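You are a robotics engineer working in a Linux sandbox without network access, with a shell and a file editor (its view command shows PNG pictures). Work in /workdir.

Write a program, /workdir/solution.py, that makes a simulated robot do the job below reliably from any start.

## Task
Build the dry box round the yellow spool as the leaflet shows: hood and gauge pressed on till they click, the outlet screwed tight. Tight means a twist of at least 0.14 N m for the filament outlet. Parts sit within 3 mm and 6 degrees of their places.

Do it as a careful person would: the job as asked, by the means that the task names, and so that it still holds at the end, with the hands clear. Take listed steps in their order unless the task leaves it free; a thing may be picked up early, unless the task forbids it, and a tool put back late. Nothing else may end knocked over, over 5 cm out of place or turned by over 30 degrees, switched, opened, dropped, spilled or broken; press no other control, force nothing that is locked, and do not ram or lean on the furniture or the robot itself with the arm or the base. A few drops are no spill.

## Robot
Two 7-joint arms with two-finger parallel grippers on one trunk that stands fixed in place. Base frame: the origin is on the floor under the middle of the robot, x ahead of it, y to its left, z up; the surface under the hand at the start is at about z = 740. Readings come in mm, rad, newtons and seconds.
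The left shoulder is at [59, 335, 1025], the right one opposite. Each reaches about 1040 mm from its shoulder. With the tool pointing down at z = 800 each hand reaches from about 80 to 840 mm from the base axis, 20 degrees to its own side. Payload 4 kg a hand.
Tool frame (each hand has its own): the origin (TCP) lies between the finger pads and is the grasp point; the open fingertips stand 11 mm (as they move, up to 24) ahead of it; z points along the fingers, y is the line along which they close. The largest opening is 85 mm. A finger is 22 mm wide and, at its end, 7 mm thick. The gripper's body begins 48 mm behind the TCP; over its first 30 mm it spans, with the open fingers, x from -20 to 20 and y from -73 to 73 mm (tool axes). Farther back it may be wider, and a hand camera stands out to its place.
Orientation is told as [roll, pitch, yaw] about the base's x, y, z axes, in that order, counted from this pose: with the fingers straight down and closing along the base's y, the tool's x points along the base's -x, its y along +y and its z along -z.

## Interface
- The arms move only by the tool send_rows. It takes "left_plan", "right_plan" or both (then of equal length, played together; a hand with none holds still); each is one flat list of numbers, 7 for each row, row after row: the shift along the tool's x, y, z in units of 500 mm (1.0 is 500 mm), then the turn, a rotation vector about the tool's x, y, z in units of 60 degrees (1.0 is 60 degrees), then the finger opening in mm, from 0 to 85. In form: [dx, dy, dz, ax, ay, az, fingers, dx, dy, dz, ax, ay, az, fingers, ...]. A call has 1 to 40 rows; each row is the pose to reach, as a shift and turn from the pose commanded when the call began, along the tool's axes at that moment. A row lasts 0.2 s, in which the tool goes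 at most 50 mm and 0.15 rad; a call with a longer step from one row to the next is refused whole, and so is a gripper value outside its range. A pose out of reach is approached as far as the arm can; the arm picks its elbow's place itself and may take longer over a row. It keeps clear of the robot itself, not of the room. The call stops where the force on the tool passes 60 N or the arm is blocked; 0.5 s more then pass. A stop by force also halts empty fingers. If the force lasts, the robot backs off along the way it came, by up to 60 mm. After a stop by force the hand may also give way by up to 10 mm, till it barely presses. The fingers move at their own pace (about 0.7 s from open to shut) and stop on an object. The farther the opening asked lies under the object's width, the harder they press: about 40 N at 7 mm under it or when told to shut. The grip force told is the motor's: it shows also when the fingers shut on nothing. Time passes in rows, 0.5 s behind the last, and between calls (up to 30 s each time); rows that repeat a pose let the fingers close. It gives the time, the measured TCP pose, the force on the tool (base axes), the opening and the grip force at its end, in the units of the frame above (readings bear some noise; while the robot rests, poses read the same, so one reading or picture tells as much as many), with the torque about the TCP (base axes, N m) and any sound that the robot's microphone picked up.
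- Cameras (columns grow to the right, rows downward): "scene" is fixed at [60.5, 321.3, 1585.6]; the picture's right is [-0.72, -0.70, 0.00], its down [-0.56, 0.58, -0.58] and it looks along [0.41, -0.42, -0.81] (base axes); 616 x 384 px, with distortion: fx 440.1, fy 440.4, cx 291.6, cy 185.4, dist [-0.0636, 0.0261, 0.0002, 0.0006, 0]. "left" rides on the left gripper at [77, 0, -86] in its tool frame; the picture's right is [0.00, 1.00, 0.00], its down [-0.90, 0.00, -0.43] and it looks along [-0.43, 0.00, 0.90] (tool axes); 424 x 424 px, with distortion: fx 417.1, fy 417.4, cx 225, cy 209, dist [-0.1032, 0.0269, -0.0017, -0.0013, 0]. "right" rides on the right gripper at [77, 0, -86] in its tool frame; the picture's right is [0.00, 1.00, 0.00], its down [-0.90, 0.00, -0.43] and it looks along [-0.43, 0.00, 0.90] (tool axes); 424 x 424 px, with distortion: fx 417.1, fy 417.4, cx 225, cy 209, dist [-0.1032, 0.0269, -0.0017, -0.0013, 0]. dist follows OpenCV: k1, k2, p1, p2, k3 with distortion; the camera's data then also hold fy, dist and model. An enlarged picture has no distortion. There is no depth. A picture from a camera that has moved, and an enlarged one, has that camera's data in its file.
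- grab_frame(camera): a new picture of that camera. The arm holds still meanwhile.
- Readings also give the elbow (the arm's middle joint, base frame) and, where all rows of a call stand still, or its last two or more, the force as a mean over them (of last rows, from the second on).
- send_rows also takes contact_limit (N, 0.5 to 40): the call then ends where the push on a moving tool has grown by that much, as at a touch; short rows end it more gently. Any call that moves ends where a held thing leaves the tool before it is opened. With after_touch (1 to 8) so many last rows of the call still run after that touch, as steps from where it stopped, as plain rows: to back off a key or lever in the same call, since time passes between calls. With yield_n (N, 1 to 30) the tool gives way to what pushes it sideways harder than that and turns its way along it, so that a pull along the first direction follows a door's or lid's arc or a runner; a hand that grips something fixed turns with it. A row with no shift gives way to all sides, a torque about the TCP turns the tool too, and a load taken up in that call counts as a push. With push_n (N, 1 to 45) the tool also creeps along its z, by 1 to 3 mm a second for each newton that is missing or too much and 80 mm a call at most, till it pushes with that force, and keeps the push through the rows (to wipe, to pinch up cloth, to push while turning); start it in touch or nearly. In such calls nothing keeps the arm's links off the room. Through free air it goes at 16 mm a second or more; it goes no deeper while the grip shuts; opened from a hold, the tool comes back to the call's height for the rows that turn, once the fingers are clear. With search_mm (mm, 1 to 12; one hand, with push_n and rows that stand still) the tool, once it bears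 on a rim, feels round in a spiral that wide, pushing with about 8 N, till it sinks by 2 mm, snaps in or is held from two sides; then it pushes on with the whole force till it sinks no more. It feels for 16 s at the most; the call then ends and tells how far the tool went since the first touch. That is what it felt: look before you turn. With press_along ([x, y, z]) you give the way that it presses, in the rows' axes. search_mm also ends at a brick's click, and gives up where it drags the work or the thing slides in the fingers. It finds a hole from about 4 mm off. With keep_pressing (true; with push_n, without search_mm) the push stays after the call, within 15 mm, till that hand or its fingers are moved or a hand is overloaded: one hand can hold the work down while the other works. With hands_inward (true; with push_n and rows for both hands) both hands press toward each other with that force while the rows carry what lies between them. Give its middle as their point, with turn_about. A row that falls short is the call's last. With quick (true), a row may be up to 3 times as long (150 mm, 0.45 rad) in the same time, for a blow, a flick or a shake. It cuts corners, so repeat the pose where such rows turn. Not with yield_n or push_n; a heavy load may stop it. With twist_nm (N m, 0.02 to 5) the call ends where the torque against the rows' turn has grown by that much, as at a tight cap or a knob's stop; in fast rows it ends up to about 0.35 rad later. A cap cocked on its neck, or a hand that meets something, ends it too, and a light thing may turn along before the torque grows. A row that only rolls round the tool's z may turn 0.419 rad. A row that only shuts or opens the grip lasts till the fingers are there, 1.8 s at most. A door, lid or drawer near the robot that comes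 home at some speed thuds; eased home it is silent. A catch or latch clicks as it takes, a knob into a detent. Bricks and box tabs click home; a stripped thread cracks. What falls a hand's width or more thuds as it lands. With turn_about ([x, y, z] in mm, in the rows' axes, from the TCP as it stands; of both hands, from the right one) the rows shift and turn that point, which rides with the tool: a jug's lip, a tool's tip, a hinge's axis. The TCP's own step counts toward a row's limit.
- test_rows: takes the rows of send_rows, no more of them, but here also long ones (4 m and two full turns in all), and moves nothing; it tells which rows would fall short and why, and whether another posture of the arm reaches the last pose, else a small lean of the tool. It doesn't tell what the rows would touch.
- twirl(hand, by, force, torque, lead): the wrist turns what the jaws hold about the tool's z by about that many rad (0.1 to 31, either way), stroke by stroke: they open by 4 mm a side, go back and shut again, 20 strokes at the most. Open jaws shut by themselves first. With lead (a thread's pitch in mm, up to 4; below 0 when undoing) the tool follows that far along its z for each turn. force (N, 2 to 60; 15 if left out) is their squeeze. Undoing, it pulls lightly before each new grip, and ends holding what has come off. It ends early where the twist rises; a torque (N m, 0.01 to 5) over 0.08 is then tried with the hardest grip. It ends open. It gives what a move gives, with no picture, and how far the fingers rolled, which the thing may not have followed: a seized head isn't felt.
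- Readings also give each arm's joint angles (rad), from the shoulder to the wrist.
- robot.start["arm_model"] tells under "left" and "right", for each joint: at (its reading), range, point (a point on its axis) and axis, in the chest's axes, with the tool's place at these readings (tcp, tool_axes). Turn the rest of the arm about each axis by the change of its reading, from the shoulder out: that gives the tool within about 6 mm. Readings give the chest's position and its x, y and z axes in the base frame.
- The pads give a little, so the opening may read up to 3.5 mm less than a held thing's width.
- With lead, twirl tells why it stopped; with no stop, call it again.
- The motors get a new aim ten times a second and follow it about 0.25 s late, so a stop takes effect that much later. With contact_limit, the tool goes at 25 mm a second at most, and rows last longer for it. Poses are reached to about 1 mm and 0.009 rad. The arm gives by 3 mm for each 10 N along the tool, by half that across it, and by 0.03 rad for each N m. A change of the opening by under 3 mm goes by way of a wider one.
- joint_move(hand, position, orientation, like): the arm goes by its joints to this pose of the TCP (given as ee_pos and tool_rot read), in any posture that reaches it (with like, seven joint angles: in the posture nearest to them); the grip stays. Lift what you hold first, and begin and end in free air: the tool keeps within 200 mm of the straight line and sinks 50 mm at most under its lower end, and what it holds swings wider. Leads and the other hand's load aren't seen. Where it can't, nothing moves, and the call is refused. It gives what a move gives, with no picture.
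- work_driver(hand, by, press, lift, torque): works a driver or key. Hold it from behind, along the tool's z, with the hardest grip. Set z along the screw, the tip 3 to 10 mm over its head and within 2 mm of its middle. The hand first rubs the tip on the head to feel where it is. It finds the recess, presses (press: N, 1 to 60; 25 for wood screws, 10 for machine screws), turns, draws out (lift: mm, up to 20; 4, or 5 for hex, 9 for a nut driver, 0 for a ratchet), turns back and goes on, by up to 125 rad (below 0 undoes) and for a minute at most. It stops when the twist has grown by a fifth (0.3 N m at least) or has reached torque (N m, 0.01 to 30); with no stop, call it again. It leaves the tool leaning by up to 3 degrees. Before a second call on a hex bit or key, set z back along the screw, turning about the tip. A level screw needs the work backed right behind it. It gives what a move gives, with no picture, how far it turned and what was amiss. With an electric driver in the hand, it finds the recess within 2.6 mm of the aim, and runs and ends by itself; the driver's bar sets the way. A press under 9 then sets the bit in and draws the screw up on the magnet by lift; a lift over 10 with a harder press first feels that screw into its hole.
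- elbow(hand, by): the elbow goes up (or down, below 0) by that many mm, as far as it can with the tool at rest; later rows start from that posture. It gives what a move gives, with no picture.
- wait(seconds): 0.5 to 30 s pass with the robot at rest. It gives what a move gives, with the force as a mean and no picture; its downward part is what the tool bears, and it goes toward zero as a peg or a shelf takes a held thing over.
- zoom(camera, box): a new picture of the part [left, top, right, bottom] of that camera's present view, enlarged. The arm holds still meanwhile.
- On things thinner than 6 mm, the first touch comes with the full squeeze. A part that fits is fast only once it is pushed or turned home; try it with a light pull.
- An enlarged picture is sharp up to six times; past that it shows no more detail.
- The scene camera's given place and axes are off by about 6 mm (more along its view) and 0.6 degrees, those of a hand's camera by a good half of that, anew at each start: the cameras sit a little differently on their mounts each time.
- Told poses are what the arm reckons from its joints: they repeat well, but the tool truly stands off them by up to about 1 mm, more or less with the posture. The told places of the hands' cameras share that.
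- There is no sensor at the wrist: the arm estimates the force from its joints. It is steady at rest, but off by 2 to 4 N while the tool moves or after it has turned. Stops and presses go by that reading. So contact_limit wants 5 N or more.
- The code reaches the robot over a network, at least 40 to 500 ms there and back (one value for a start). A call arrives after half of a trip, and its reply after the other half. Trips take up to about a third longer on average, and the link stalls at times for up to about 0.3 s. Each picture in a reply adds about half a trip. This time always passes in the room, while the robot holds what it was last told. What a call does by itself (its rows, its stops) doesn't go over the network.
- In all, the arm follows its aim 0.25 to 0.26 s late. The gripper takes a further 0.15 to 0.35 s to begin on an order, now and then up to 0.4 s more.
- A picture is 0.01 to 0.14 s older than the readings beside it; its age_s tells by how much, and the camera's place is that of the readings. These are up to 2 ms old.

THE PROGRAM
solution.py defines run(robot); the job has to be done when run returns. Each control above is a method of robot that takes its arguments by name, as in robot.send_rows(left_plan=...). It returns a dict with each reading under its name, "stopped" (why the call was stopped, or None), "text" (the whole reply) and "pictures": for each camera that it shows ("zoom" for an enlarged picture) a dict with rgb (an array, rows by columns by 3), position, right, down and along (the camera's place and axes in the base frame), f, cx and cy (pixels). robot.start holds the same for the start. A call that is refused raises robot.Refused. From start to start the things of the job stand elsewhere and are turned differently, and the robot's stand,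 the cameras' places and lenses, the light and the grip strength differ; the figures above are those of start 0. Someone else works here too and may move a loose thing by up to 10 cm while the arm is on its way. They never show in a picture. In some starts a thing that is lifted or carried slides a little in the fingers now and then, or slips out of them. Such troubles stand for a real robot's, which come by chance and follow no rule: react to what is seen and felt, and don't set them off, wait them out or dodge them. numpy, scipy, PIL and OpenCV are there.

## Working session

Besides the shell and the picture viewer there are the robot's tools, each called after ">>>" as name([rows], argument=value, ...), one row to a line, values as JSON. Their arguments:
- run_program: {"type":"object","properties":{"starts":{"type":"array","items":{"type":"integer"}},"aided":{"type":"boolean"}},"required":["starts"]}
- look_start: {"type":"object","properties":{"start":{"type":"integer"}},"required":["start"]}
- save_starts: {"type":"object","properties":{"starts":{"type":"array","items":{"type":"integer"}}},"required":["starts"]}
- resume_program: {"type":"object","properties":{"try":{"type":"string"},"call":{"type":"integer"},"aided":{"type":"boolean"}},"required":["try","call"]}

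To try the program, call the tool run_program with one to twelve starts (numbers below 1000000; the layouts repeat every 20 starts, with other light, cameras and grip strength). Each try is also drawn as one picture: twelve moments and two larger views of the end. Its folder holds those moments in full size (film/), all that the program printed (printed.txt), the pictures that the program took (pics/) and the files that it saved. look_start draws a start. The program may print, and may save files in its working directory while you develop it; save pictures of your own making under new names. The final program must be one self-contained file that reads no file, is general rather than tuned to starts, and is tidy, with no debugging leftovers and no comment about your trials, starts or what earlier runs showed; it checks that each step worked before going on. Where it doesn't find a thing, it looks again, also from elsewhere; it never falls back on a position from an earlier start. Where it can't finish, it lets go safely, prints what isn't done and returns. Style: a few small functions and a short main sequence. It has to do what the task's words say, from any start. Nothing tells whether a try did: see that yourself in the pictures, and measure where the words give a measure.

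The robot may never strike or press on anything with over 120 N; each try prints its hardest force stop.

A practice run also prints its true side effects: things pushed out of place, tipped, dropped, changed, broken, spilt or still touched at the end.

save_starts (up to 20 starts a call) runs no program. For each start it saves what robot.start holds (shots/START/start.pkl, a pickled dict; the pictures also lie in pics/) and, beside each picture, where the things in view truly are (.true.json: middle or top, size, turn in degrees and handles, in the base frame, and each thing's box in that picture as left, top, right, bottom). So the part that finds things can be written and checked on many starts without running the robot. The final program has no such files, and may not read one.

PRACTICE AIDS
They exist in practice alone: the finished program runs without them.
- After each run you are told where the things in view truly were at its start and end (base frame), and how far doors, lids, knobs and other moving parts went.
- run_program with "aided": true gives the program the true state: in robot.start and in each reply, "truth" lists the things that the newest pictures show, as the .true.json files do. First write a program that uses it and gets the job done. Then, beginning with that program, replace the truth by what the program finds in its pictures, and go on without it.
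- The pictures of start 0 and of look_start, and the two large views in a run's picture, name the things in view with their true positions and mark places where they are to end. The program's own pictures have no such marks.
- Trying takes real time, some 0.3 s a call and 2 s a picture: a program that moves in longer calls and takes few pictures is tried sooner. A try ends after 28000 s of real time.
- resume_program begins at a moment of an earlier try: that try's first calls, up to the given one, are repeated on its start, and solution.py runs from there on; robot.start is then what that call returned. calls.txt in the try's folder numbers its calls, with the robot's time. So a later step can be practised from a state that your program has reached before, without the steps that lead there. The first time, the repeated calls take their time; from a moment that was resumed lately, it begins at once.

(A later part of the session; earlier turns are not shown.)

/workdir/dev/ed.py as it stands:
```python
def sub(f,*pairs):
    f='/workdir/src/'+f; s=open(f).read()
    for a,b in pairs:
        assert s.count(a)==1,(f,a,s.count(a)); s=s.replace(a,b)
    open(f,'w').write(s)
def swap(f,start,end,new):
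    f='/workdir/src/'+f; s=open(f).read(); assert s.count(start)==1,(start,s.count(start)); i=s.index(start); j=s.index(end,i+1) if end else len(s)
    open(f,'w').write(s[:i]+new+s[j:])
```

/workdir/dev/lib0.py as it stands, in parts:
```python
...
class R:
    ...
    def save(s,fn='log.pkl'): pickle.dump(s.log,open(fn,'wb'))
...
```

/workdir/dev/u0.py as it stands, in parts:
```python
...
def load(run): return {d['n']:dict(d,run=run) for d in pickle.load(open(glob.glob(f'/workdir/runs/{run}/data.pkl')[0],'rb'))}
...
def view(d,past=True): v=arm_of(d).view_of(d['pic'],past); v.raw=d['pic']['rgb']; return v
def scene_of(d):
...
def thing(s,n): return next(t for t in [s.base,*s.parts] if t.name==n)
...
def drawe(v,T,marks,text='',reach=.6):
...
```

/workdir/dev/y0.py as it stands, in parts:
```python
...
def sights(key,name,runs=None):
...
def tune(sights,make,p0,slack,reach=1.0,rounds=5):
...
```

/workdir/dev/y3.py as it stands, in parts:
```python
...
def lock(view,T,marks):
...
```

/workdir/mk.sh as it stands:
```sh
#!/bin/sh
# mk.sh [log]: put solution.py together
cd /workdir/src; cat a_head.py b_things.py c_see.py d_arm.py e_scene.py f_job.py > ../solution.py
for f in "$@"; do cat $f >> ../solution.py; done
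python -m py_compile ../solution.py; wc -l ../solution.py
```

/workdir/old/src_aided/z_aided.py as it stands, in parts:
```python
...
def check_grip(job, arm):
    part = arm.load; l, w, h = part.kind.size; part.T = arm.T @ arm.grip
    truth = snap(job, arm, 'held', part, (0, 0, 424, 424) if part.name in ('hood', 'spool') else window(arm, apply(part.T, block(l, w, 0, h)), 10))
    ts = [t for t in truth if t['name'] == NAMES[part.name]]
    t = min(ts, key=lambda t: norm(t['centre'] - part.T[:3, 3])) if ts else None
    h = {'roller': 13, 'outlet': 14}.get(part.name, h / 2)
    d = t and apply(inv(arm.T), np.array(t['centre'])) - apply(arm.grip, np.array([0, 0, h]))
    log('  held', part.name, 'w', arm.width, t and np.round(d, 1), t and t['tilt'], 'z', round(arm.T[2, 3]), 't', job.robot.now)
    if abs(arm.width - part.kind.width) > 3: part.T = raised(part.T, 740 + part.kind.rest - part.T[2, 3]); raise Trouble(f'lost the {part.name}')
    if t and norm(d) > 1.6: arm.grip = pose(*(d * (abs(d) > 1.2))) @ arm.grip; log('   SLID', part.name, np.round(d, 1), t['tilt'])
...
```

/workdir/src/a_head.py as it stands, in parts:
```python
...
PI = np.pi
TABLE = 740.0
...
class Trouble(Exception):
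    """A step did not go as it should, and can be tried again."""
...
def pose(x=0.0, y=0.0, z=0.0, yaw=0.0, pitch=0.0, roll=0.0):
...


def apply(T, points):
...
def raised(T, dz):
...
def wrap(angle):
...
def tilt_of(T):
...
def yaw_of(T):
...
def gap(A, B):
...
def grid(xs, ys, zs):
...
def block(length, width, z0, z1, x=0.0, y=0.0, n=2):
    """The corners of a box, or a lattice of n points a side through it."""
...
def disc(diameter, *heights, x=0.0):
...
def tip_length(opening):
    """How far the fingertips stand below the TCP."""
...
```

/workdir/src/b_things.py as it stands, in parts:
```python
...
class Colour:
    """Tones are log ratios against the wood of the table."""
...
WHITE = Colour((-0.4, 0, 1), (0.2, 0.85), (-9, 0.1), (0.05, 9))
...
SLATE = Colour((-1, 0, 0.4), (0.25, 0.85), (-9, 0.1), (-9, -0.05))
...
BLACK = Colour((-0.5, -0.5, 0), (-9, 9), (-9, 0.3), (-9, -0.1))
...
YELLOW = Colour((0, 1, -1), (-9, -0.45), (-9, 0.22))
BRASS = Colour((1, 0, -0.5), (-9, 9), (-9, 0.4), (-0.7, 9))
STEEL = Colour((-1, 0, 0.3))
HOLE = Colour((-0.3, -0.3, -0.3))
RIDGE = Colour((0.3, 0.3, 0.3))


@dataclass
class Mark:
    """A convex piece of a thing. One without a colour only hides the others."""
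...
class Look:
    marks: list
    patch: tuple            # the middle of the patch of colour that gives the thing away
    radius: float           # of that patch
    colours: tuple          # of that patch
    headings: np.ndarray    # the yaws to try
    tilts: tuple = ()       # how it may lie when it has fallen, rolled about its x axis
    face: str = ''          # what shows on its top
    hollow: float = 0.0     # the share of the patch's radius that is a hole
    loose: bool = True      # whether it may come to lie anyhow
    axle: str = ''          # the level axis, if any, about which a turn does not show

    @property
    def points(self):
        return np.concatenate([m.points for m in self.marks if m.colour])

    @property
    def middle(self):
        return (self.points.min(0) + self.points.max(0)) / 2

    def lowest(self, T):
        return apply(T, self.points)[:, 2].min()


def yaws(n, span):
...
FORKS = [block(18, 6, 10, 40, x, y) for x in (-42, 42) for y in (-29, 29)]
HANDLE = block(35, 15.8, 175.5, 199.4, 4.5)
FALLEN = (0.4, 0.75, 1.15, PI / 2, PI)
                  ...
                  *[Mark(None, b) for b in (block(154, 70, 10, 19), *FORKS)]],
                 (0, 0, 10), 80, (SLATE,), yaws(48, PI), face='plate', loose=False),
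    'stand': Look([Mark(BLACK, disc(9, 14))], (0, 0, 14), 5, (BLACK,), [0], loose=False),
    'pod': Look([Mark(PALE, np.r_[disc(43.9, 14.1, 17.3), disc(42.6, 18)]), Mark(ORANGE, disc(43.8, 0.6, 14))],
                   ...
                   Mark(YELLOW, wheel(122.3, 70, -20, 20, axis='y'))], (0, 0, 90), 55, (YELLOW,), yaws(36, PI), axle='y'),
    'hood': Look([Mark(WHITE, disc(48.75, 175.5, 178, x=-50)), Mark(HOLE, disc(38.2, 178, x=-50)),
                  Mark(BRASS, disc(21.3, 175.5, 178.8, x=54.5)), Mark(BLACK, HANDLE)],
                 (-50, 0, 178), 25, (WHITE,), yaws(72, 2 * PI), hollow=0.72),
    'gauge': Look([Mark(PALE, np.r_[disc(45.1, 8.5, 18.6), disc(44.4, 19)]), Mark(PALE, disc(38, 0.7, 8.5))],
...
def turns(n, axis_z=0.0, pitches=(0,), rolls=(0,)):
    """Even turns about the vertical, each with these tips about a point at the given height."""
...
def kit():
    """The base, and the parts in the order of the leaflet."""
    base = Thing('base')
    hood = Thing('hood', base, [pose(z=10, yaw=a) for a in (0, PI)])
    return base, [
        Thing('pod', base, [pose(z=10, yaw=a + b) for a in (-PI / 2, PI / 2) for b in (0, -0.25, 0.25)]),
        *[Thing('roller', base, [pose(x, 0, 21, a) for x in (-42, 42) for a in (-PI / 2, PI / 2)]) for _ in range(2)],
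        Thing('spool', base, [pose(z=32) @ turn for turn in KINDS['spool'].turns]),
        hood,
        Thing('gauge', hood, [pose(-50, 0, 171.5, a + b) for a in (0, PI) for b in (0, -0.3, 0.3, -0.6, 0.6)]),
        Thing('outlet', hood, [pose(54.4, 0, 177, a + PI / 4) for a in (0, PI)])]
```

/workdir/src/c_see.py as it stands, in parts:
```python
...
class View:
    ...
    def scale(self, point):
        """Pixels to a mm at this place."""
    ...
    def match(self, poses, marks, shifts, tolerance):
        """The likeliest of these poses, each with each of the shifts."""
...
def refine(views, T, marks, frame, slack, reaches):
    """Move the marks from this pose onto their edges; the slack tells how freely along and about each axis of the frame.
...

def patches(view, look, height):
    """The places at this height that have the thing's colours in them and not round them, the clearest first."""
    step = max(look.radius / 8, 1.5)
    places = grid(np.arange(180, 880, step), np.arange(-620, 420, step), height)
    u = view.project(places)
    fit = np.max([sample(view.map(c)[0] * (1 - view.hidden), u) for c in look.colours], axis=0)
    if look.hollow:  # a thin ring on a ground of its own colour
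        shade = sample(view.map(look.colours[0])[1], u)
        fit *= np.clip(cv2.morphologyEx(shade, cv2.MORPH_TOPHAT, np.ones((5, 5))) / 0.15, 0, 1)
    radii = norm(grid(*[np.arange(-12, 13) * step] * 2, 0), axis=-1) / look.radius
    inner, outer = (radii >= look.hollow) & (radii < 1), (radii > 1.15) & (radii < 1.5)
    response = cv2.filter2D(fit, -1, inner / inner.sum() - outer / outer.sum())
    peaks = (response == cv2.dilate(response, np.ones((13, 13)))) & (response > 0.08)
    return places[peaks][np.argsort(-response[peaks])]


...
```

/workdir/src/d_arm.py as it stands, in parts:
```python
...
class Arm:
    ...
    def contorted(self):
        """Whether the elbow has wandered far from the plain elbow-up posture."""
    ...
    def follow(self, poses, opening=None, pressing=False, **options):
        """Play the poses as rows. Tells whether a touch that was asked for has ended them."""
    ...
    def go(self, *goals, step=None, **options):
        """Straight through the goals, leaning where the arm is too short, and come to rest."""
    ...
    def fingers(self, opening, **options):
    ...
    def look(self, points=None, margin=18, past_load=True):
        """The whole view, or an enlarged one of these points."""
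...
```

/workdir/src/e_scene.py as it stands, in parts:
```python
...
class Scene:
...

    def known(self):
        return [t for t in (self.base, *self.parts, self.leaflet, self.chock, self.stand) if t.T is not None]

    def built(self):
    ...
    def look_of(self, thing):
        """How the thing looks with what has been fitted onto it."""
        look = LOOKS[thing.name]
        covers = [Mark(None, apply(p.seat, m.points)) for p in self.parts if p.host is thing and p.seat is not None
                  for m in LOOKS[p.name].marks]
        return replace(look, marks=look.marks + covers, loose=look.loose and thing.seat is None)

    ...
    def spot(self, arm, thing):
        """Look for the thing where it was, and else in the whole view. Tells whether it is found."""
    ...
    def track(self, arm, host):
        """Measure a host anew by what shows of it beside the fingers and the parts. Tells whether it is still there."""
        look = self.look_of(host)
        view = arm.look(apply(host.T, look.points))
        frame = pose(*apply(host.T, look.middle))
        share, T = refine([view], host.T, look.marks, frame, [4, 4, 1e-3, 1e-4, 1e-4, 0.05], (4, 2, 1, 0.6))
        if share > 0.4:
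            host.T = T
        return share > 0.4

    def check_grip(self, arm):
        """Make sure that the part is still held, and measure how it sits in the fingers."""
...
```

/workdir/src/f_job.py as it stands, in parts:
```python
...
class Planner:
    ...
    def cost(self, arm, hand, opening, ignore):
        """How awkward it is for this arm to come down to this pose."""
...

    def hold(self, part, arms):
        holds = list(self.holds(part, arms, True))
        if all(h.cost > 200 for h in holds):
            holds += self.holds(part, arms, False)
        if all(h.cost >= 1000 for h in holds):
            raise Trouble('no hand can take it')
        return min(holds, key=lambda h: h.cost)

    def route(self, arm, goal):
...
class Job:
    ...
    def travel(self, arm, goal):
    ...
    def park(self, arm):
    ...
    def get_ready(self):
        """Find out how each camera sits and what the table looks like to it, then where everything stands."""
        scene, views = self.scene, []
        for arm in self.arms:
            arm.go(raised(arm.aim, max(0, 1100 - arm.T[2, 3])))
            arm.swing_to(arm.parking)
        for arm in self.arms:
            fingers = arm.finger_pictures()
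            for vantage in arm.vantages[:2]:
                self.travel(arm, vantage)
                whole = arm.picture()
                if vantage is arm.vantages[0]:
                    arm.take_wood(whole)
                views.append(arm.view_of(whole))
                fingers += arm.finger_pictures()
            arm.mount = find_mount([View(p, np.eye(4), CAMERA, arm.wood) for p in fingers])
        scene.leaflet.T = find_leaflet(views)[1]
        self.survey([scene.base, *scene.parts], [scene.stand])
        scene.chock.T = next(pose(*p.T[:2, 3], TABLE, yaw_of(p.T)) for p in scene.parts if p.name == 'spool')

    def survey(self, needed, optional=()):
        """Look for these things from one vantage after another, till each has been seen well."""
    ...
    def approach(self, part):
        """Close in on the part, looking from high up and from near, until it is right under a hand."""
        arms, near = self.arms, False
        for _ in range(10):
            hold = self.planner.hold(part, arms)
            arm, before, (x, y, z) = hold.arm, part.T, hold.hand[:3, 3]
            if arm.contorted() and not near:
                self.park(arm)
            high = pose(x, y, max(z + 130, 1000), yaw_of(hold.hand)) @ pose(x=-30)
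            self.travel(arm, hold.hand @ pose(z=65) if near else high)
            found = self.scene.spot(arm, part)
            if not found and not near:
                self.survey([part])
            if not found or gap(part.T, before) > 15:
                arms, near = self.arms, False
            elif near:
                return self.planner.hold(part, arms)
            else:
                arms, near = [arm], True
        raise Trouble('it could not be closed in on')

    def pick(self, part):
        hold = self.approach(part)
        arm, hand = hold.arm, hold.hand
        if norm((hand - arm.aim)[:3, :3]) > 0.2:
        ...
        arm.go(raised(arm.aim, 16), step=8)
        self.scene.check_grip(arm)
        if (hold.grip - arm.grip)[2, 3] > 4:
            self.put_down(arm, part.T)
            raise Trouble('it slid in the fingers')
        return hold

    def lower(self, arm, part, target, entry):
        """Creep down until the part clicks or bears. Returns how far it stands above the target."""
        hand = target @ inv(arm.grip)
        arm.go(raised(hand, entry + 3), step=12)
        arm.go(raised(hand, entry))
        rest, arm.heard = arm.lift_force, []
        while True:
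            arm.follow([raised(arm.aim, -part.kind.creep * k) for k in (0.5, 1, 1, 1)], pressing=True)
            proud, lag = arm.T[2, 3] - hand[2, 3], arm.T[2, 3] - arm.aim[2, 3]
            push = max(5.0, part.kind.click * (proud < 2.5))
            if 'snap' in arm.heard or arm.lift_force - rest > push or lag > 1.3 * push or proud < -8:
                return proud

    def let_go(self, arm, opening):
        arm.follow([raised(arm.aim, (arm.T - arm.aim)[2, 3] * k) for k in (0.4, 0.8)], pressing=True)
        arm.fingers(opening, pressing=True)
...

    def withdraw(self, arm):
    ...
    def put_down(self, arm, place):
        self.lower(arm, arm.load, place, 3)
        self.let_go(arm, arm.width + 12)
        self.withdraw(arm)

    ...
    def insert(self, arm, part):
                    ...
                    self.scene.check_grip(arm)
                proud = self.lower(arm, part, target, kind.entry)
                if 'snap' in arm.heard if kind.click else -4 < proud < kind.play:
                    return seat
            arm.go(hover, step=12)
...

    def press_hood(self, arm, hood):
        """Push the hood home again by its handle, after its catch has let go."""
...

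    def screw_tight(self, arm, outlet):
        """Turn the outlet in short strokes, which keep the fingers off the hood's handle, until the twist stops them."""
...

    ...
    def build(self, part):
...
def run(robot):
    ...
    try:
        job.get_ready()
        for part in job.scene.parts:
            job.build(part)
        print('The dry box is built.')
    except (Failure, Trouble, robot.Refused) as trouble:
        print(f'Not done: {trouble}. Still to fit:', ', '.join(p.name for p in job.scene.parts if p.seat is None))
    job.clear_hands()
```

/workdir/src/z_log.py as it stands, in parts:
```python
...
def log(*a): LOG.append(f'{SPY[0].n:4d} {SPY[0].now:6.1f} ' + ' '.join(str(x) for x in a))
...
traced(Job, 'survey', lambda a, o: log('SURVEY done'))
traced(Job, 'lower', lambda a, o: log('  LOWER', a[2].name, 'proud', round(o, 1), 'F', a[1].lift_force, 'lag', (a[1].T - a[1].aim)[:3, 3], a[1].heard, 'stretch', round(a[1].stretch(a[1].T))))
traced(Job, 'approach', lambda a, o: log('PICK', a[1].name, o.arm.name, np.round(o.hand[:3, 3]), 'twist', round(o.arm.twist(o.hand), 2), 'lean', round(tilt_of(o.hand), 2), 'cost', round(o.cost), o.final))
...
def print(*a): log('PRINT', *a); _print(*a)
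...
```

```bash
cd /workdir; sed -n '/SURVEY done/,$p' runs/035_start16/log.txt | cut -c1-135 | head -40;  sed -n '/PICK spool/,$p' runs/035_start19/log.txt | cut -c1-150 | grep -v twirl | head -70
```

```text
  45   64.8 SURVEY done
  48   78.2    examine pod 0.99 [275  -4 749] yaw 1 tilt 0 ERR [ 0.4 -0.1  0. ]  truetilt 0
  50   80.0    examine pod 0.99 [276  -4 749] yaw 2 tilt 0 ERR [0.6 0.2 0. ]  truetilt 0
  50   80.0 PICK pod left [276.  -4. 770.] twist 2.07 lean 0.0 cost 2 True
  55   87.3    grip 0.80 [  0.8  -0.1 -30.9] lean [-0.1 -0. ] w 44.0  [ 0.6 -0.4 -0.8]  truetilt 0
  56   90.4        send_rows ['stopped in row 10 (left hand): the held thing left the tool; the commanded pose is now the measured one'
  56   90.4 PRINT Trouble with the pod: stopped in row 10 (left hand): the held thing left the tool
  63  110.1    examine pod 0.57 [311   0 749] yaw -1 tilt 0 ERR [-0.1 -0.9  0. ]  truetilt 0
  65  110.1    examine pod 0.93 [311   0 749] yaw 2 tilt 0 ERR [-0.1 -0.9  0. ]  truetilt 0
  68  127.2    examine pod 0.98 [311   0 749] yaw 1 tilt 0 ERR [-0.2 -0.6  0. ]  truetilt 0
  70  129.1    examine pod 0.99 [311   1 749] yaw 1 tilt 0 ERR [-0.1 -0.5  0. ]  truetilt 0
  70  129.1 PICK pod left [311.   1. 770.] twist 1.72 lean 0.0 cost 1 True
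  75  136.3    grip 0.90 [  0.4  -0.1 -30.2] lean [-0.2  0. ] w 43.6  [ 0.4  0.3 -0.2]  truetilt 0
  77  139.3    grip 0.90 [  0.5  -0.1 -30.3] lean [-0.4 -0. ] w 43.6  [-0.4  0.2 -0.3]  truetilt 0
  78  139.3    track base True 0.78 [420  11 760] yaw 94 tilt 0 ERR [ 0.8 -0.5  0. ] -0.2 truetilt 0
  80  141.0    grip 0.91 [  0.5  -0.1 -30.3] lean [-0.4 -0. ] w 43.6  [-0.3  0.  -0.9]  truetilt 0
  81  143.5        send_rows ['stopped in row 4 (left hand): the held thing left the tool; the commanded pose is now the measured one']
  81  143.5 PRINT Trouble with the pod: stopped in row 4 (left hand): the held thing left the tool
  85  148.7 PRINT Trouble with the pod: no hand can take it
  85  148.7 PRINT Trouble with the pod: no hand can take it
  85  148.7 PRINT Trouble with the pod: no hand can take it
  85  148.7 PRINT Trouble with the pod: no hand can take it
  85  148.7 PRINT Trouble with the pod: no hand can take it
  85  148.7 PRINT Not done: the pod could not be fitted. Still to fit: pod, roller, roller, spool, hood, gauge, outlet
 148  254.1 PICK spool right [424. 141. 875.] twist 1.7 lean 0.0 cost 16 True
 153  262.1    grip 0.50 [  -0.    -0.4 -128.1] lean [-0.2  0. ] w 44.0  [ 0.1 -0.5  0.6] 0.5 truetilt 90
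 155  270.3    grip 0.45 [  -0.1   -0.7 -128.1] lean [-0.3  0. ] w 44.0  [-0.   0.3  0.2] -0.2 truetilt 89
 156  270.3    track base True 0.83 [560 -30 760] yaw 104 tilt 0 ERR [ 0.2  0.3 -0. ] 0.6 truetilt 0
 158  274.4    grip 0.51 [  -0.1   -0.8 -128.4] lean [-0.5 -0. ] w 44.0  [-0.   0.1  0.2] 0.6 truetilt 90
 164  283.6   LOWER spool proud 2.1 F 3.6 lag [-0.3  1.   3.2] [] stretch 617
 169  288.8    track base False 0.29 [560 -29 760] yaw 104 tilt 0 ERR [ 0.5 -0.5  0. ] 0.6 truetilt 0
 170  288.8 SITS spool False 0.83 [ 1.4 -2.8 -0. ] [560 -30 842] yaw 104 tilt 0 ERR [-0.4 -0.9  0. ] 3.6 truetilt 88
 172  291.2    track base False 0.25 [559 -29 760] yaw 104 tilt 0 ERR [ 0.8  0.5 -0. ] 0.6 truetilt 0
 173  291.2 SITS spool False 0.71 [ 1.5  0.4 -4.9] [560 -30 842] yaw 104 tilt 0 ERR [-0.4 -0.9  0. ] 3.6 truetilt 88
 173  291.2 PRINT Trouble with the spool: it is not seen in its place
 175  294.1    examine spool 0.73 [562 -28 842] yaw 99 tilt 0 ERR [1.6 1.  0. ] -0.9 truetilt 88
 177  296.7    examine spool 0.85 [562 -28 842] yaw 99 tilt 0 ERR [2.  1.1 0. ] -0.5 truetilt 88
 177  296.7 PICK spool right [562. -28. 900.] twist 1.19 lean 0.0 cost 0 True
 182  304.6    grip 0.50 [  -0.4    0.  -128.3] lean [ 0.2 -0. ] w 44.0  [ 0.2 -0.2  0.7] -0.4 truetilt 89
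 184  309.0    grip 0.46 [  -0.2   -0.2 -128.5] lean [ 0.1 -0. ] w 44.0  [ 0.9 -0.9  0.2] 0.2 truetilt 89
 185  309.0    track base True 0.85 [560 -30 760] yaw 104 tilt 0 ERR [0.2 0.3 0. ] 0.6 truetilt 0
 187  313.1    grip 0.54 [  -0.3    0.  -128.7] lean [ 0.2 -0. ] w 44.0  [-0.1 -0.3 -0.6] -0.4 truetilt 89
 194  323.9   LOWER spool proud -0.7 F 3.69 lag [0.2 0.2 2.7] [] stretch 610
 199  329.6    track base False 0.26 [560 -29 760] yaw 103 tilt 0 ERR [ 0.7 -0.6 -0. ] -0.3 truetilt 0
 200  329.6 SITS spool True 0.89 [ 0.2  0.5 -0. ] [560 -30 842] yaw 104 tilt 0 ERR [0.6 0.1 0. ] -0.4 truetilt 90
 202  337.7    examine hood 0.84 [398 -23 840] yaw -54 tilt 0 ERR [-0.2  0.1  0. ] -0.2 truetilt 0
 204  339.5    examine hood 0.87 [398 -23 840] yaw -54 tilt 0 ERR [-0.4  0.   0. ] -0.3 truetilt 0
 204  339.5 PICK hood right [400. -26. 943.] twist 4.61 lean 0.0 cost 6 True
 209  347.1    grip 0.79 [  -3.6   -0.  -202.4] lean [-0.  -0.1] w 16.0  [-0.3 -0.  -0.2] -0.1 truetilt 0
 211  352.0    grip 0.59 [  -3.5    0.  -214.8] lean [ 0.  -0.1] w 16.0  [-0.2 -0.2  0.2] 0.5 truetilt 0
 212  352.0    track base True 0.49 [560 -31 760] yaw 104 tilt 0 ERR [ 0.9 -0.6  0. ] 0.5 truetilt 0
 215  361.2    grip 0.74 [  -3.5   -0.1 -214.8] lean [-0.  -0.1] w 16.0  [-0.3  0.2 -0.4] 0.6 truetilt 0
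 220  369.1   LOWER hood proud 9.2 F 2.39 lag [ 0.4 -0.5  2.7] [] stretch 636
 223  375.1    grip 0.59 [  -3.3    0.  -221.8] lean [ 0.  -0.1] w 16.0  [-0.6 -0.3 -0.7] 0.5 truetilt 0
 224  375.1    track base True 0.72 [560 -31 760] yaw 104 tilt 0 ERR [ 0.9 -0.6  0. ] 0.5 truetilt 0
 227  384.2    grip 0.71 [  -3.2    0.1 -221.8] lean [ 0.  -0.1] w 16.0  [-0.6 -0.1 -0.8] 0.3 truetilt 0
 236  398.0        send_rows ['heard: snap'] [560.6, -33.9, 971.5]
 236  398.0   LOWER hood proud -0.3 F 3.74 lag [-0.2  0.7  3.2] ['snap'] stretch 635
 242  409.2    examine gauge 0.92 [ 398 -264  749] yaw 2 tilt 0 ERR [-0.1 -1.   0.5]  truetilt 0
 244  411.3    examine gauge 0.94 [ 398 -264  749] yaw 1 tilt 0 ERR [-0.3 -0.6  0.5]  truetilt 0
 244  411.3 PICK gauge right [ 398. -264.  771.] twist 4.53 lean 0.0 cost 9 True
 249  419.2    grip 0.71 [ -0.2  -0.  -32.6] lean [ 0.1 -0. ] w 44.8  [-0.3  0.  -0.3]  truetilt 0
 251  427.2    grip 0.87 [ -0.1  -0.  -32.6] lean [-0.1 -0. ] w 44.8  [ 0.   0.1 -1. ]  truetilt 0
 252  427.2    track hood True 0.55 [560 -30 850] yaw -77 tilt 0 ERR [-0.1 -0.5 -0. ] -0.1 truetilt 0
 254  429.4    grip 0.83 [ -0.2  -0.  -36.6] lean [ 0. -0.] w 44.5  [ 0.2  0.1 -0.8]  truetilt 0
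 265  446.1        send_rows ['heard: snap'] [548.7, 18.8, 957.2]
 265  446.1   LOWER gauge proud -0.9 F 1.92 lag [0.  0.4 0.7] ['snap'] stretch 648
 271  455.6    examine outlet 0.70 [ 475 -194  754] yaw 3 tilt 0 ERR [-0.2 -0.6 -0. ]  truetilt 0
 273  455.6    examine outlet 0.71 [ 475 -194  754] yaw -0 tilt 0 ERR [-0.3 -0.7 -0. ]  truetilt 0
 275  460.6    examine outlet 0.73 [ 474 -193  754] yaw -2 tilt 0 ERR [-0.5  0.1 -0. ]  truetilt 0
 275  460.6 PICK outlet right [ 474. -193.  772.] twist 4.63 lean 0.0 cost 2 True
 280  468.3    grip 0.96 [  0.2  -0.  -32.2] lean [-0. -0.] w 25.9  [-0.2  0.2  0.3]  truetilt 1
 282  473.7    grip 0.92 [  0.3  -0.  -32.4] lean [-0.1 -0. ] w 25.9  [-0.4 -0.3 -0.2]  truetilt 0
 283  473.7    track hood False 0.38 [560 -29 850] yaw -76 tilt 0 ERR [-0.1  0.6 -0. ] 0.6 truetilt 0
 284  473.7    examine hood 0.78 [560 -29 850] yaw -76 tilt 0 ERR [0.2 0.6 0. ] 0.5 truetilt 0
 286  476.8    grip 0.86 [  0.4  -0.1 -32.4] lean [-0.2 -0. ] w 25.9  [-0.2  0.1  0.2]  truetilt 0
 287  476.8    track hood False 0.38 [560 -30 850] yaw -77 tilt 0 ERR [-0.2 -0.2  0. ] 0.2 truetilt 0
 288  476.8    examine hood 0.77 [560 -30 850] yaw -77 tilt 0 ERR [-0.3 -0.   0. ] 0.1 truetilt 0
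 290  480.3    grip 0.92 [  0.4  -0.1 -32.5] lean [-0.3 -0. ] w 25.9  [0.3 0.2 0.4]  truetilt 0
 291  480.3    track hood True 0.52 [561 -29 850] yaw -77 tilt 0 ERR [ 0.4  1.  -0. ] 0.0 truetilt 0
 293  483.0    grip 0.93 [  0.5  -0.1 -32.6] lean [-0.4 -0. ] w 25.9  [-0.  -0.2 -0.5]  truetilt 0
 303  498.0   LOWER outlet proud -0.4 F 7.57 lag [-0.2 -0.2  3.9] [] stretch 617
 334  660.5 PRINT The dry box is built.
```

```bash
cd /workdir; grep -H -E "left the tool" runs/*/printed.txt | sed 's/printed.txt//; s/stopped in row//; s/the held thing left the tool//' | cut -c1-90 | head -50; ls runs | awk -F_ '{print $1}' | uniq -c | awk '{printf "%s:%s ", $2,$1}'; grep -E "twirl" runs/035_start19/log.txt | tail -4 | cut -c1-330
```

```text
runs/025_start0/:Trying the gauge again: the left hand did not get through:  16 (left hand
runs/025_start3/:Trying the outlet again: the left hand did not get through:  21 (left han
runs/026_start8/:Trying the pod again:  16 (left hand): 
runs/026_start9/:Trying the roller again:  12 (right hand): 
runs/034_start1/:Trouble with the hood:  10 (right hand): 
runs/035_start16/:Trouble with the pod:  10 (left hand): 
runs/035_start16/:Trouble with the pod:  4 (left hand): 
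002:1 003:1 004:1 005:1 006:1 007:1 008:1 009:1 010:1 011:1 012:1 013:1 014:1 015:1 016:1 017:1 018:1 019:1 020:1 021:1 022:1 023:1 024:2 025:3 026:12 027:2 028:1 029:1 030:1 031:1 032:1 033:4 034:1 035:8  326  613.8        twirl ['fingers rolled: 1.449'] [572.9, -82.5, 961.8]
 328  624.9        twirl ['fingers rolled: 1.449'] [573.2, -82.2, 960.7]
 330  642.6        twirl ['fingers rolled: 1.047', 'stopped: the twist at the wrist rose to the torque asked for'] [572.1, -82.5, 961.5]
 332  657.2        twirl ['fingers rolled: 0.0', 'stopped: the twist at the wrist rose to the torque asked for'] [572.7, -82.8, 961.5]
```

```bash
cd /workdir/dev; python - <<'E'
from ed import *
sub('b_things.py',
("RIDGE = Colour((0.3, 0.3, 0.3))\n","RIDGE = Colour((0.3, 0.3, 0.3))\nPLATE = Colour((-1, 0, 1), (0.1, 9))\n"),
("""    axle: str = ''          # the level axis, if any, about which a turn does not show
""","""    axle: str = ''          # the level axis, if any, about which a turn does not show
    trim: list = None       # finer marks, to measure it by from near
"""),
("""                 (0, 0, 10), 80, (SLATE,), yaws(48, PI), face='plate', loose=False),
""","""                 (0, 0, 10), 80, (SLATE,), yaws(48, PI), face='plate', loose=False,
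                 trim=[Mark(PLATE, block(166, 82, 10, 10), -3), Mark(RIDGE, disc(50.4, 15), -2), Mark(HOLE, disc(47.5, 15), -1),
                       *[Mark(RIDGE, block(150, 1.7, 19.5, 19.5, y=y), -1) for y in (-32.2, 32.2)],
                       *[Mark(RIDGE, block(1.7, 66, 19.5, 19.5, x), -1) for x in (-74.1, 74.1)], *[Mark(None, b) for b in FORKS]]),
"""))
sub('c_see.py',("def patches(view","""def lock(view, T, marks):
    \"\"\"Fit a thing that stands level within a few mm of this pose. Returns share and pose.\"\"\"
    shifts = grid(*[np.arange(-7, 7.1)] * 2, 0).reshape(-1, 3)
    T = view.match([T @ pose(yaw=a) for a in (0, -0.02, 0.02)], marks, shifts, 0.8)[0]
    return refine([view], T, marks, T, [4, 4, 1e-3, 1e-4, 1e-4, 0.05], (1.2, 0.6))


def patches(view"""))
sub('e_scene.py',("marks=look.marks + covers, loose","marks=look.marks + covers, trim=(look.trim or look.marks) + covers, loose"),
("""        view = arm.look(apply(host.T, look.points))
        frame = pose(*apply(host.T, look.middle))
        share, T = refine([view], host.T, look.marks, frame, [4, 4, 1e-3, 1e-4, 1e-4, 0.05], (4, 2, 1, 0.6))
        if share > 0.4:
            host.T = T
        return share > 0.4
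""","""        share, T = lock(arm.look(apply(host.T, look.points)), host.T, look.trim)
        if share > 0.33:
            host.T = T
        return share > 0.33
"""))
E
cat > y7.py <<'E'
from y0 import *
rng=np.random.default_rng(0); name=sys.argv[1]; R=[]
for d,X in sights('track '+name,name):
    if d['run'] in('035_start6','035_start2','035_start15') and d['n']>130: continue
    v=view(d); s=scene_of(d); h=thing(s,name); look=s.look_of(h)
    if name=='hood' and abs(wrap(yaw_of(X)-yaw_of(h.T)))>1: X=X@pose(yaw=PI)
    sh,T=lock(v,pose(*rng.uniform(-5,5,2))@X@pose(yaw=rng.uniform(-.02,.02)),look.trim)
    a=rng.uniform(0,7); m=rng.uniform(14,40); sh2,T2=lock(v,X@pose(m*np.cos(a),m*np.sin(a)),look.trim)
    e=(T-X)[:3,3]@v.hand[:3,:3]; R.append([e[0],e[1],np.degrees(wrap(yaw_of(T)-yaw_of(X))),sh,sh2])
    if name=='hood' or abs(e).max()>1.5 or sh<.4 or sh2>.25: print(d['run'],d['n'],d['load'],np.array(R[-1]))
R=np.array(R); print(len(R),R.mean(0),R.std(0))
E
python y7.py hood > /tmp/o1 & python y7.py base; wait; cat /tmp/o1
```

```text
034_start1 174 None [-1.14  0.15  0.06  0.28  0.08]
035_start19 143 None [-0.05 -0.43  0.51  0.59  0.27]
035_start19 169 None [ 0.26 -1.15 -0.36  0.28  0.1 ]
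035_start19 172 None [ 0.76 -0.18  0.45  0.13  0.1 ]
035_start19 185 spool [ 0.21 -0.23  0.58  0.64  0.28]
035_start19 199 None [0.61 0.04 0.49 0.39 0.13]
035_start2 84 roller [-0.31  1.54  0.56  0.52  0.04]
035_start2 102 roller [-1.01  1.38  0.53  0.4   0.25]
035_start5 158 spool [-0.13 -1.5   0.01  0.63  0.09]
035_start5 172 None [-0.32 -1.53 -0.04  0.29  0.07]
035_start5 187 hood [-1.12  0.19  0.25  0.45  0.28]
035_start7 201 None [ 0.13 -0.08  0.35  0.37  0.26]
62 [-0.22  0.03  0.24  0.55  0.1 ] [0.5  0.62 0.26 0.11 0.07]
035_start19 252 gauge [-0.11 -0.44 -0.    0.54  0.14]
035_start19 283 outlet [-0.28  0.89  0.24  0.34  0.11]
035_start19 287 outlet [-0.23 -0.19  0.18  0.4   0.08]
035_start19 291 outlet [0.35 0.96 0.03 0.5  0.04]
035_start5 221 gauge [-0.2  -0.69 -0.68  0.44  0.07]
035_start5 250 outlet [-0.7   0.55  0.07  0.17  0.02]
035_start7 245 gauge [0.45 0.98 0.72 0.58 0.14]
035_start7 274 outlet [ 0.26  1.37 -0.    0.36  0.07]
8 [-0.06  0.43  0.07  0.42  0.08] [0.36 0.72 0.36 0.12 0.04]
```

```bash
cd /workdir/dev; cat > y8.py <<'E'
from y0 import *
ims=[]
for run,n in (('035_start5',250),('035_start19',283),('035_start7',274),('035_start5',221),('035_start19',252),('035_start19',291)):
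    d=load(run)[n]; v=view(d); s=scene_of(d); h=thing(s,'hood'); look=s.look_of(h); sh,T=lock(v,h.T,look.trim)
    ims.append(drawe(v,T,look.trim,f'{run} {n} {sh:.2f}'))
save('/tmp/m.png',ims,3)
E
python y8.py
```

```text
(no output)
```

View /tmp/m.png

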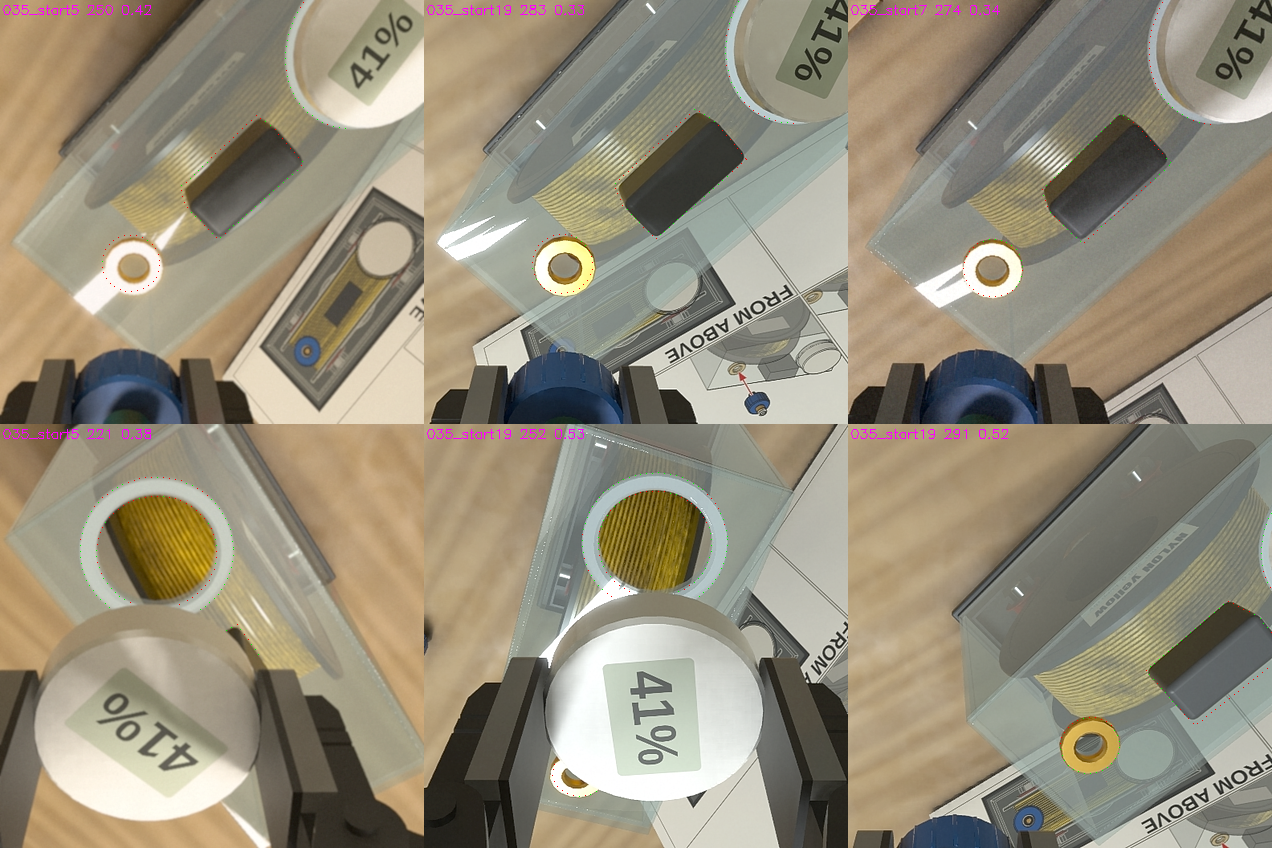

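```bash
cd /workdir/dev; cat > y9.py <<'E'
from y0 import *
S=[]
for key in ('track hood','examine hood'):
  for d,X in sights(key,'hood'):
    v=view(d); s=scene_of(d); h=thing(s,'hood'); cov=s.look_of(h).marks[4:]
    if v.scale(apply(X,np.array([0,0,178])))>1.9 and h.T is not None:
        if abs(wrap(yaw_of(X)-yaw_of(h.T)))>1: X=X@pose(yaw=PI)
        S.append((v,lock(v,X,s.look_of(h).trim)[1],cov,d['run'],d['n'],X))
print(len(S))
B=Colour((1,0,-.5),either=True)
def make(p):
    do,di,zr,xb,db,dh,zb,xh,lh,wh,zh,z0,bev=p
    return [Mark(WHITE, disc(do, z0, zr, x=-50)), Mark(HOLE, disc(di, zr, x=-50)), Mark(B, disc(db, z0, zb, x=xb)), Mark(HOLE,disc(dh,zb,x=xb)), Mark(BLACK, np.r_[block(lh,wh,z0,zh-bev,xh),block(lh-2*bev,wh-2*bev,zh,zh,xh)])]
p,Ts=tune([s[:3] for s in S],make,[48.75,38.2,178,54.5,21.3,11.5,178.8,4.5,35,15.8,199.4,175.5,1],[8,8,1,1e-4,1e-4,.2],reach=1,rounds=8)
for s,T in zip(S,Ts):
    sh,T=refine([s[0]],T,make(p)+s[2],T,[4,4,1.5,1e-4,1e-4,.05],(1.2,.6)); sh0,T0=refine([s[0]],raised(T,s[5][2,3]-T[2,3]),make(p)+s[2],T,[4,4,1e-3,1e-4,1e-4,.05],(1.2,.6))
    print(s[3],s[4],'%.2f'%sh,(T-s[5])[:3,3]@s[0].hand[:3,:3],'%.2f'%sh0,(T0-s[5])[:3,3]@s[0].hand[:3,:3])
E
python y9.py
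```

```text
26
[ 48.87  38.32 177.61  54.32  21.36  11.91 179.18   4.41  35.04  15.7  199.27 175.74   1.13] +- [0.07 0.06 0.3  0.16 0.07 0.08 0.32 0.09 0.07 0.04 4.19 0.31 4.22] median res 0.089
[ 48.94  38.38 177.35  54.2   21.35  12.19 179.47   4.37  35.11  15.65 199.19 175.85   1.21] +- [0.07 0.06 0.28 0.15 0.06 0.06 0.3  0.08 0.07 0.04 3.31 0.3  3.36] median res 0.083
[ 49.    38.42 177.16  54.09  21.31  12.28 179.69   4.31  35.21  15.61 199.14 175.97   1.23] +- [0.07 0.06 0.27 0.15 0.06 0.05 0.29 0.08 0.07 0.04 2.77 0.29 2.82] median res 0.077
[ 49.03  38.44 177.05  54.    21.28  12.29 179.85   4.28  35.24  15.59 199.09 176.05   1.24] +- [0.07 0.06 0.28 0.15 0.06 0.05 0.29 0.08 0.07 0.04 2.67 0.29 2.73] median res 0.074
[ 49.06  38.46 176.98  53.93  21.24  12.29 179.99   4.25  35.26  15.58 199.08 176.14   1.22] +- [0.07 0.06 0.28 0.15 0.06 0.05 0.29 0.08 0.07 0.04 2.64 0.29 2.7 ] median res 0.074
[ 49.09  38.47 176.91  53.85  21.21  12.28 180.11   4.22  35.28  15.57 199.08 176.22   1.19] +- [0.07 0.06 0.28 0.15 0.06 0.05 0.29 0.08 0.07 0.04 2.63 0.29 2.69] median res 0.073
[ 49.1   38.48 176.88  53.8   21.18  12.27 180.2    4.21  35.26  15.56 199.07 176.27   1.16] +- [0.07 0.06 0.27 0.15 0.06 0.05 0.29 0.08 0.07 0.04 2.63 0.29 2.69] median res 0.072
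[ 49.12  38.49 176.86  53.75  21.16  12.26 180.27   4.19  35.25  15.56 199.06 176.32   1.12] +- [0.07 0.06 0.27 0.15 0.06 0.05 0.29 0.08 0.07 0.04 2.63 0.29 2.69] median res 0.071
035_start19 252 0.63 [ 0.03 -0.01  0.14] 0.65 [ 0.09 -0.02 -0.  ]
035_start19 283 0.75 [-0.49  0.23  0.45] 0.72 [-0.37  0.34 -0.  ]
035_start19 287 0.69 [0.   0.07 0.05] 0.69 [0.02 0.07 0.  ]
035_start19 291 0.67 [0.02 0.16 0.7 ] 0.72 [ 0.17  0.37 -0.  ]
035_start5 221 0.59 [ 0.01 -0.23 -0.13] 0.62 [-0.02 -0.22 -0.  ]
035_start5 250 0.45 [-0.1   0.8  -1.69] 0.52 [-0.25  0.38 -0.  ]
035_start7 245 0.63 [0.14 0.65 1.2 ] 0.59 [0.45 0.7  0.  ]
035_start7 274 0.68 [-0.19  0.54  1.34] 0.50 [0.06 1.   0.01]
034_start1 178 0.76 [-0.2   0.57 -0.52] 0.73 [-0.32  0.59 -0.  ]
034_start1 180 0.76 [-0.05  0.49 -0.08] 0.75 [-0.06  0.51 -0.  ]
034_start1 192 0.13 [ 3.63 -6.74  0.01] 0.12 [ 3.77 -6.63  0.  ]
034_start1 220 0.06 [ 1.02 -7.29  0.01] 0.06 [ 1.02 -7.3   0.  ]
034_start1 248 0.05 [ 5.31 -7.85  0.01] 0.05 [ 5.3  -7.86  0.  ]
034_start1 276 0.04 [ 8.12 -5.68  0.  ] 0.04 [ 8.13 -5.67 -0.01]
034_start1 304 0.07 [ 2.89 -6.25  0.03] 0.12 [ 2.96 -6.15  0.04]
034_start1 332 0.05 [ 1.33 -6.64 -0.03] 0.06 [ 1.31 -6.65  0.  ]
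035_start19 202 0.67 [-0.1  -0.19  0.09] 0.67 [-0.07 -0.19  0.  ]
035_start19 204 0.83 [-0.07 -0.27 -0.39] 0.80 [-0.22 -0.27 -0.  ]
035_start19 284 0.78 [-0.51  0.2   0.43] 0.72 [-0.39  0.31 -0.  ]
035_start19 288 0.71 [-0.    0.08 -0.13] 0.69 [-0.03  0.08 -0.  ]
035_start5 176 0.72 [ 0.19 -0.5  -0.34] 0.68 [ 0.08 -0.49  0.  ]
035_start5 178 0.78 [ 0.13 -0.48  0.13] 0.69 [ 0.13 -0.49  0.  ]
035_start6 50 0.10 [ 1.25 -6.32 -2.77] 0.09 [ 0.37 -6.64  0.02]
035_start7 205 0.80 [ 0.01 -0.1  -0.22] 0.79 [-0.07 -0.08  0.  ]
035_start7 207 0.83 [-0.15  0.09 -0.27] 0.79 [-0.27  0.1  -0.  ]
035_start7 209 0.82 [-0.28 -0.13  0.38] 0.82 [-0.22 -0.13  0.  ]
```

```bash
cd /workdir/dev; python - <<'E'
from ed import *
swap('b_things.py',"    'hood': Look(","                 (-50, 0, 178), 25","""    'hood': Look([Mark(WHITE, disc(49, 176, 177.3, x=-50)), Mark(HOLE, disc(38.4, 177.3, x=-50)), Mark(BLACK, HANDLE),
                  Mark(BRASS, disc(21.3, 176, 179.6, x=54.2)), Mark(HOLE, disc(12.3, 179.6, x=54.2))],
""")
sub('b_things.py',("HANDLE = block(35, 15.8, 175.5, 199.4, 4.5)","HANDLE = np.r_[block(35.2, 15.6, 176, 198, 4.3), block(32.8, 13.2, 176, 199.1, 4.3)]"),
 ("(-9, 0.4), (-0.7, 9))","(-9, 0.4), (-0.7, 9), either=True)"),("pose(54.4, 0, 177","pose(54.2, 0, 177"))
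sub('f_job.py',
("""        if all(h.cost >= 1000 for h in holds):
            raise Trouble('no hand can take it')
        return min(holds, key=lambda h: h.cost)
""","""        return min((h for h in holds if h.cost < 1000), key=lambda h: h.cost, default=None)
"""),
("    def hold(self, part, arms):\n","    def hold(self, part, arms):\n        \"\"\"The handiest hold, if there is any.\"\"\"\n"),
("""        arms, near = self.arms, False
        for _ in range(10):
            hold = self.planner.hold(part, arms)
            arm, before""","""        arms, near, over = self.arms, False, False
        for _ in range(12):
            hold = self.planner.hold(part, arms)
            if not hold and arms is self.arms:
                self.survey([part])
                raise Trouble('no hand can take it')
            if not hold or over:
                if hold:
                    return hold
                arms, near, over = self.arms, False, False
                continue
            arm, before"""))
E
grep -n "def approach" -A32 ../src/f_job.py
```

```text
170:    def approach(self, part):
171-        """Close in on the part, looking from high up and from near, until it is right under a hand."""
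172-        arms, near, over = self.arms, False, False
173-        for _ in range(12):
174-            hold = self.planner.hold(part, arms)
175-            if not hold and arms is self.arms:
176-                self.survey([part])
177-                raise Trouble('no hand can take it')
178-            if not hold or over:
179-                if hold:
180-                    return hold
181-                arms, near, over = self.arms, False, False
182-                continue
183-            arm, before, (x, y, z) = hold.arm, part.T, hold.hand[:3, 3]
184-            if arm.contorted() and not near:
185-                self.park(arm)
186-            high = pose(x, y, max(z + 130, 1000), yaw_of(hold.hand)) @ pose(x=-30)
187-            self.travel(arm, hold.hand @ pose(z=65) if near else high)
188-            found = self.scene.spot(arm, part)
189-            if not found and not near:
190-                self.survey([part])
191-            if not found or gap(part.T, before) > 15:
192-                arms, near = self.arms, False
193-            elif near:
194-                return self.planner.hold(part, arms)
195-            else:
196-                arms, near = [arm], True
197-        raise Trouble('it could not be closed in on')
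198-
199-    def pick(self, part):
200-        hold = self.approach(part)
201-        arm, hand = hold.arm, hold.hand
202-        if norm((hand - arm.aim)[:3, :3]) > 0.2:
```

```bash
cd /workdir/dev; python - <<'E'
from ed import *
swap('f_job.py',"        arms, near, over = self.arms, False, False\n        for _","    def pick(","""        arms, looks = self.arms, 0
        for _ in range(12):
            hold = self.planner.hold(part, arms)
            if not hold:
                self.survey([part])
                raise Trouble('no hand can take it')
            if looks == 2:
                return hold
            arm, before, (x, y, z) = hold.arm, part.T, hold.hand[:3, 3]
            if arm.contorted() and not looks:
                self.park(arm)
            high = pose(x, y, max(z + 130, 1000), yaw_of(hold.hand)) @ pose(x=-30)
            self.travel(arm, hold.hand @ pose(z=65) if looks else high)
            found = self.scene.spot(arm, part)
            if not found and not looks:
                self.survey([part])
            arms, looks = ([arm], looks + 1) if found and gap(part.T, before) < 15 else (self.arms, 0)
        raise Trouble('it could not be closed in on')

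""")
E
grep -B8 -A3 "missed" ../runs/035_start6/log.txt | cut -c1-150 | head -40; cat ../runs/035_start6/printed.txt | head
```

```text
 159  233.1    grip 0.86 [  0.2  -0.1 -29.4] lean [-0.1 -0.2] w 44.1  [-0.4  0.1 -0.8]  truetilt 0
 164  240.7   LOWER pod proud -0.7 F 8.04 lag [0.4 0.9 3.6] [] stretch 540
 171  251.5    examine base 0.73 [501  16 760] yaw 109 tilt 0 ERR [-2.9  3.5  0. ] 0.2 truetilt 0
 171  251.5 SURVEY done
 171  251.5 PRINT Trouble with the pod: the base was not where it had been
 173  256.4    examine pod 0.97 [350 120 747] yaw -1 tilt 0 ERR [ 0.3  0.1 -1.6]  truetilt 0
 175  258.9    examine pod 0.98 [350 120 747] yaw -0 tilt 0 ERR [ 0.2  0.1 -1.6]  truetilt 0
 175  258.9 PICK pod right [350. 120. 768.] twist 5.54 lean 0.01 cost 1 True
 178  265.3 PRINT Trouble with the pod: the fingers missed it
 184  273.4    examine pod 0.00 none
 186  273.4    examine pod 0.96 [299 176 749] yaw 1 tilt 2 ERR [-1.4  0.8 -0.5]  truetilt 0
 188  277.8    examine pod 0.97 [299 176 749] yaw -5 tilt 2 ERR [-1.   0.9 -0.5]  truetilt 0
Trouble with the pod: the base was not where it had been
Trouble with the pod: the base was not where it had been
Trouble with the pod: the fingers missed it
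Trouble with the pod: it does not go into its place
Trouble with the pod: the base was not where it had been
Trouble with the pod: it does not go into its place
Trouble with the pod: it does not go into its place
Not done: the pod could not be fitted. Still to fit: pod, roller, roller, spool, hood, gauge, outlet
real 967 pics 200
```

```bash
cd /workdir/dev; python - <<'E'
from ed import *
swap('f_job.py',"    def lower(","    def let_go(",'''    def lower(self, arm, part, target, entry):
        """Creep down until the part clicks or bears. Tells whether it is home, by its click or else by its height."""
        kind, hand = part.kind, target @ inv(arm.grip)
        arm.go(raised(hand, entry + 3), step=12)
        arm.go(raised(hand, entry))
        rest, before = arm.lift_force, len(arm.heard)
        while 'snap' not in arm.heard[before:]:
            arm.follow([raised(arm.aim, -kind.creep * k) for k in (0.5, 1, 1, 1)], pressing=True)
            proud, lag = arm.T[2, 3] - hand[2, 3], arm.T[2, 3] - arm.aim[2, 3]
            push = max(5.0, kind.click * (proud < 2.5))
            if arm.lift_force - rest > push or lag > 1.3 * push or proud < -8:
                break
        return 'snap' in arm.heard[before:] if kind.click else -4 < proud < kind.play

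''')
sub('f_job.py',
("""        self.lower(arm, arm.load, place, 3)
        self.let_go(arm, arm.width + 12)
""","""        part = arm.load
        self.lower(arm, part, place, 3)
        self.let_go(arm, arm.width + 12)
        part.T = place
"""),
("""        \"\"\"Set the part into its seat, which it is told by its click or by its height. Returns that seat.\"\"\"""",
"""        \"\"\"Set the part into its seat. Returns that seat.\"\"\""""),
("""                proud = self.lower(arm, part, target, kind.entry)
                if 'snap' in arm.heard if kind.click else -4 < proud < kind.play:
""","""                if self.lower(arm, part, target, kind.entry):
"""),
("""            self.scene.check_grip(arm)
            if self.scene.track(arm, host):""","""            self.scene.check_grip(arm)
            if tilt_of(arm.grip) > 0.2:
                raise Trouble('it has turned in the fingers')
            if self.scene.track(arm, host):"""),
("""        for part in job.scene.parts:
            job.build(part)
""","""        for part in job.scene.parts:
            job.build(part)
        if any('pop' in arm.heard for arm in job.arms):
            job.press_hood()
"""))
swap('f_job.py',"    def press_hood(","    def screw_tight(",'''    def press_hood(self):
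        """Push the hood home again by its handle, after its catch has let go."""
        hood = self.scene.named('hood')
        ways = product(self.arms, [pose(4.3, 0, 199 + tip_length(0)) @ turn for turn in turns(4)])
        arm, local = min(ways, key=lambda way: self.planner.cost(way[0], hood.T @ way[1], 0, self.scene.built()))
        self.travel(arm, raised(hood.T @ local, 60))
        self.scene.track(arm, hood)
        arm.fingers(0)
        if not self.lower(arm, hood, hood.T @ local, 10) and gap(arm.T, hood.T @ local) > 2:
            raise Trouble('the hood does not go home again')
        self.withdraw(arm)

''')
sub('f_job.py',("""        scene.chock.T = next(pose(*p.T[:2, 3], TABLE, yaw_of(p.T)) for p in scene.parts if p.name == 'spool')
""","""        spool = scene.named('spool')
        scene.chock.T = raised(spool.T, TABLE - spool.T[2, 3])
"""))
sub('e_scene.py',("    def known(self):","""    def named(self, name):
        return next(p for p in self.parts if p.name == name)

    def known(self):"""))
sub('z_log.py',("""log('  LOWER', a[2].name, 'proud', round(o, 1), 'F', a[1].lift_force, 'lag', (a[1].T - a[1].aim)[:3, 3], a[1].heard,""",
"""log('  LOWER', a[2].name, o, 'proud', round((a[1].T @ a[1].grip - a[3])[2, 3], 1), 'F', a[1].lift_force, 'lag', (a[1].T - a[1].aim)[:3, 3],"""))
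E
cd ..; ./mk.sh z_log.py
```

```text
1262 ../solution.py
```

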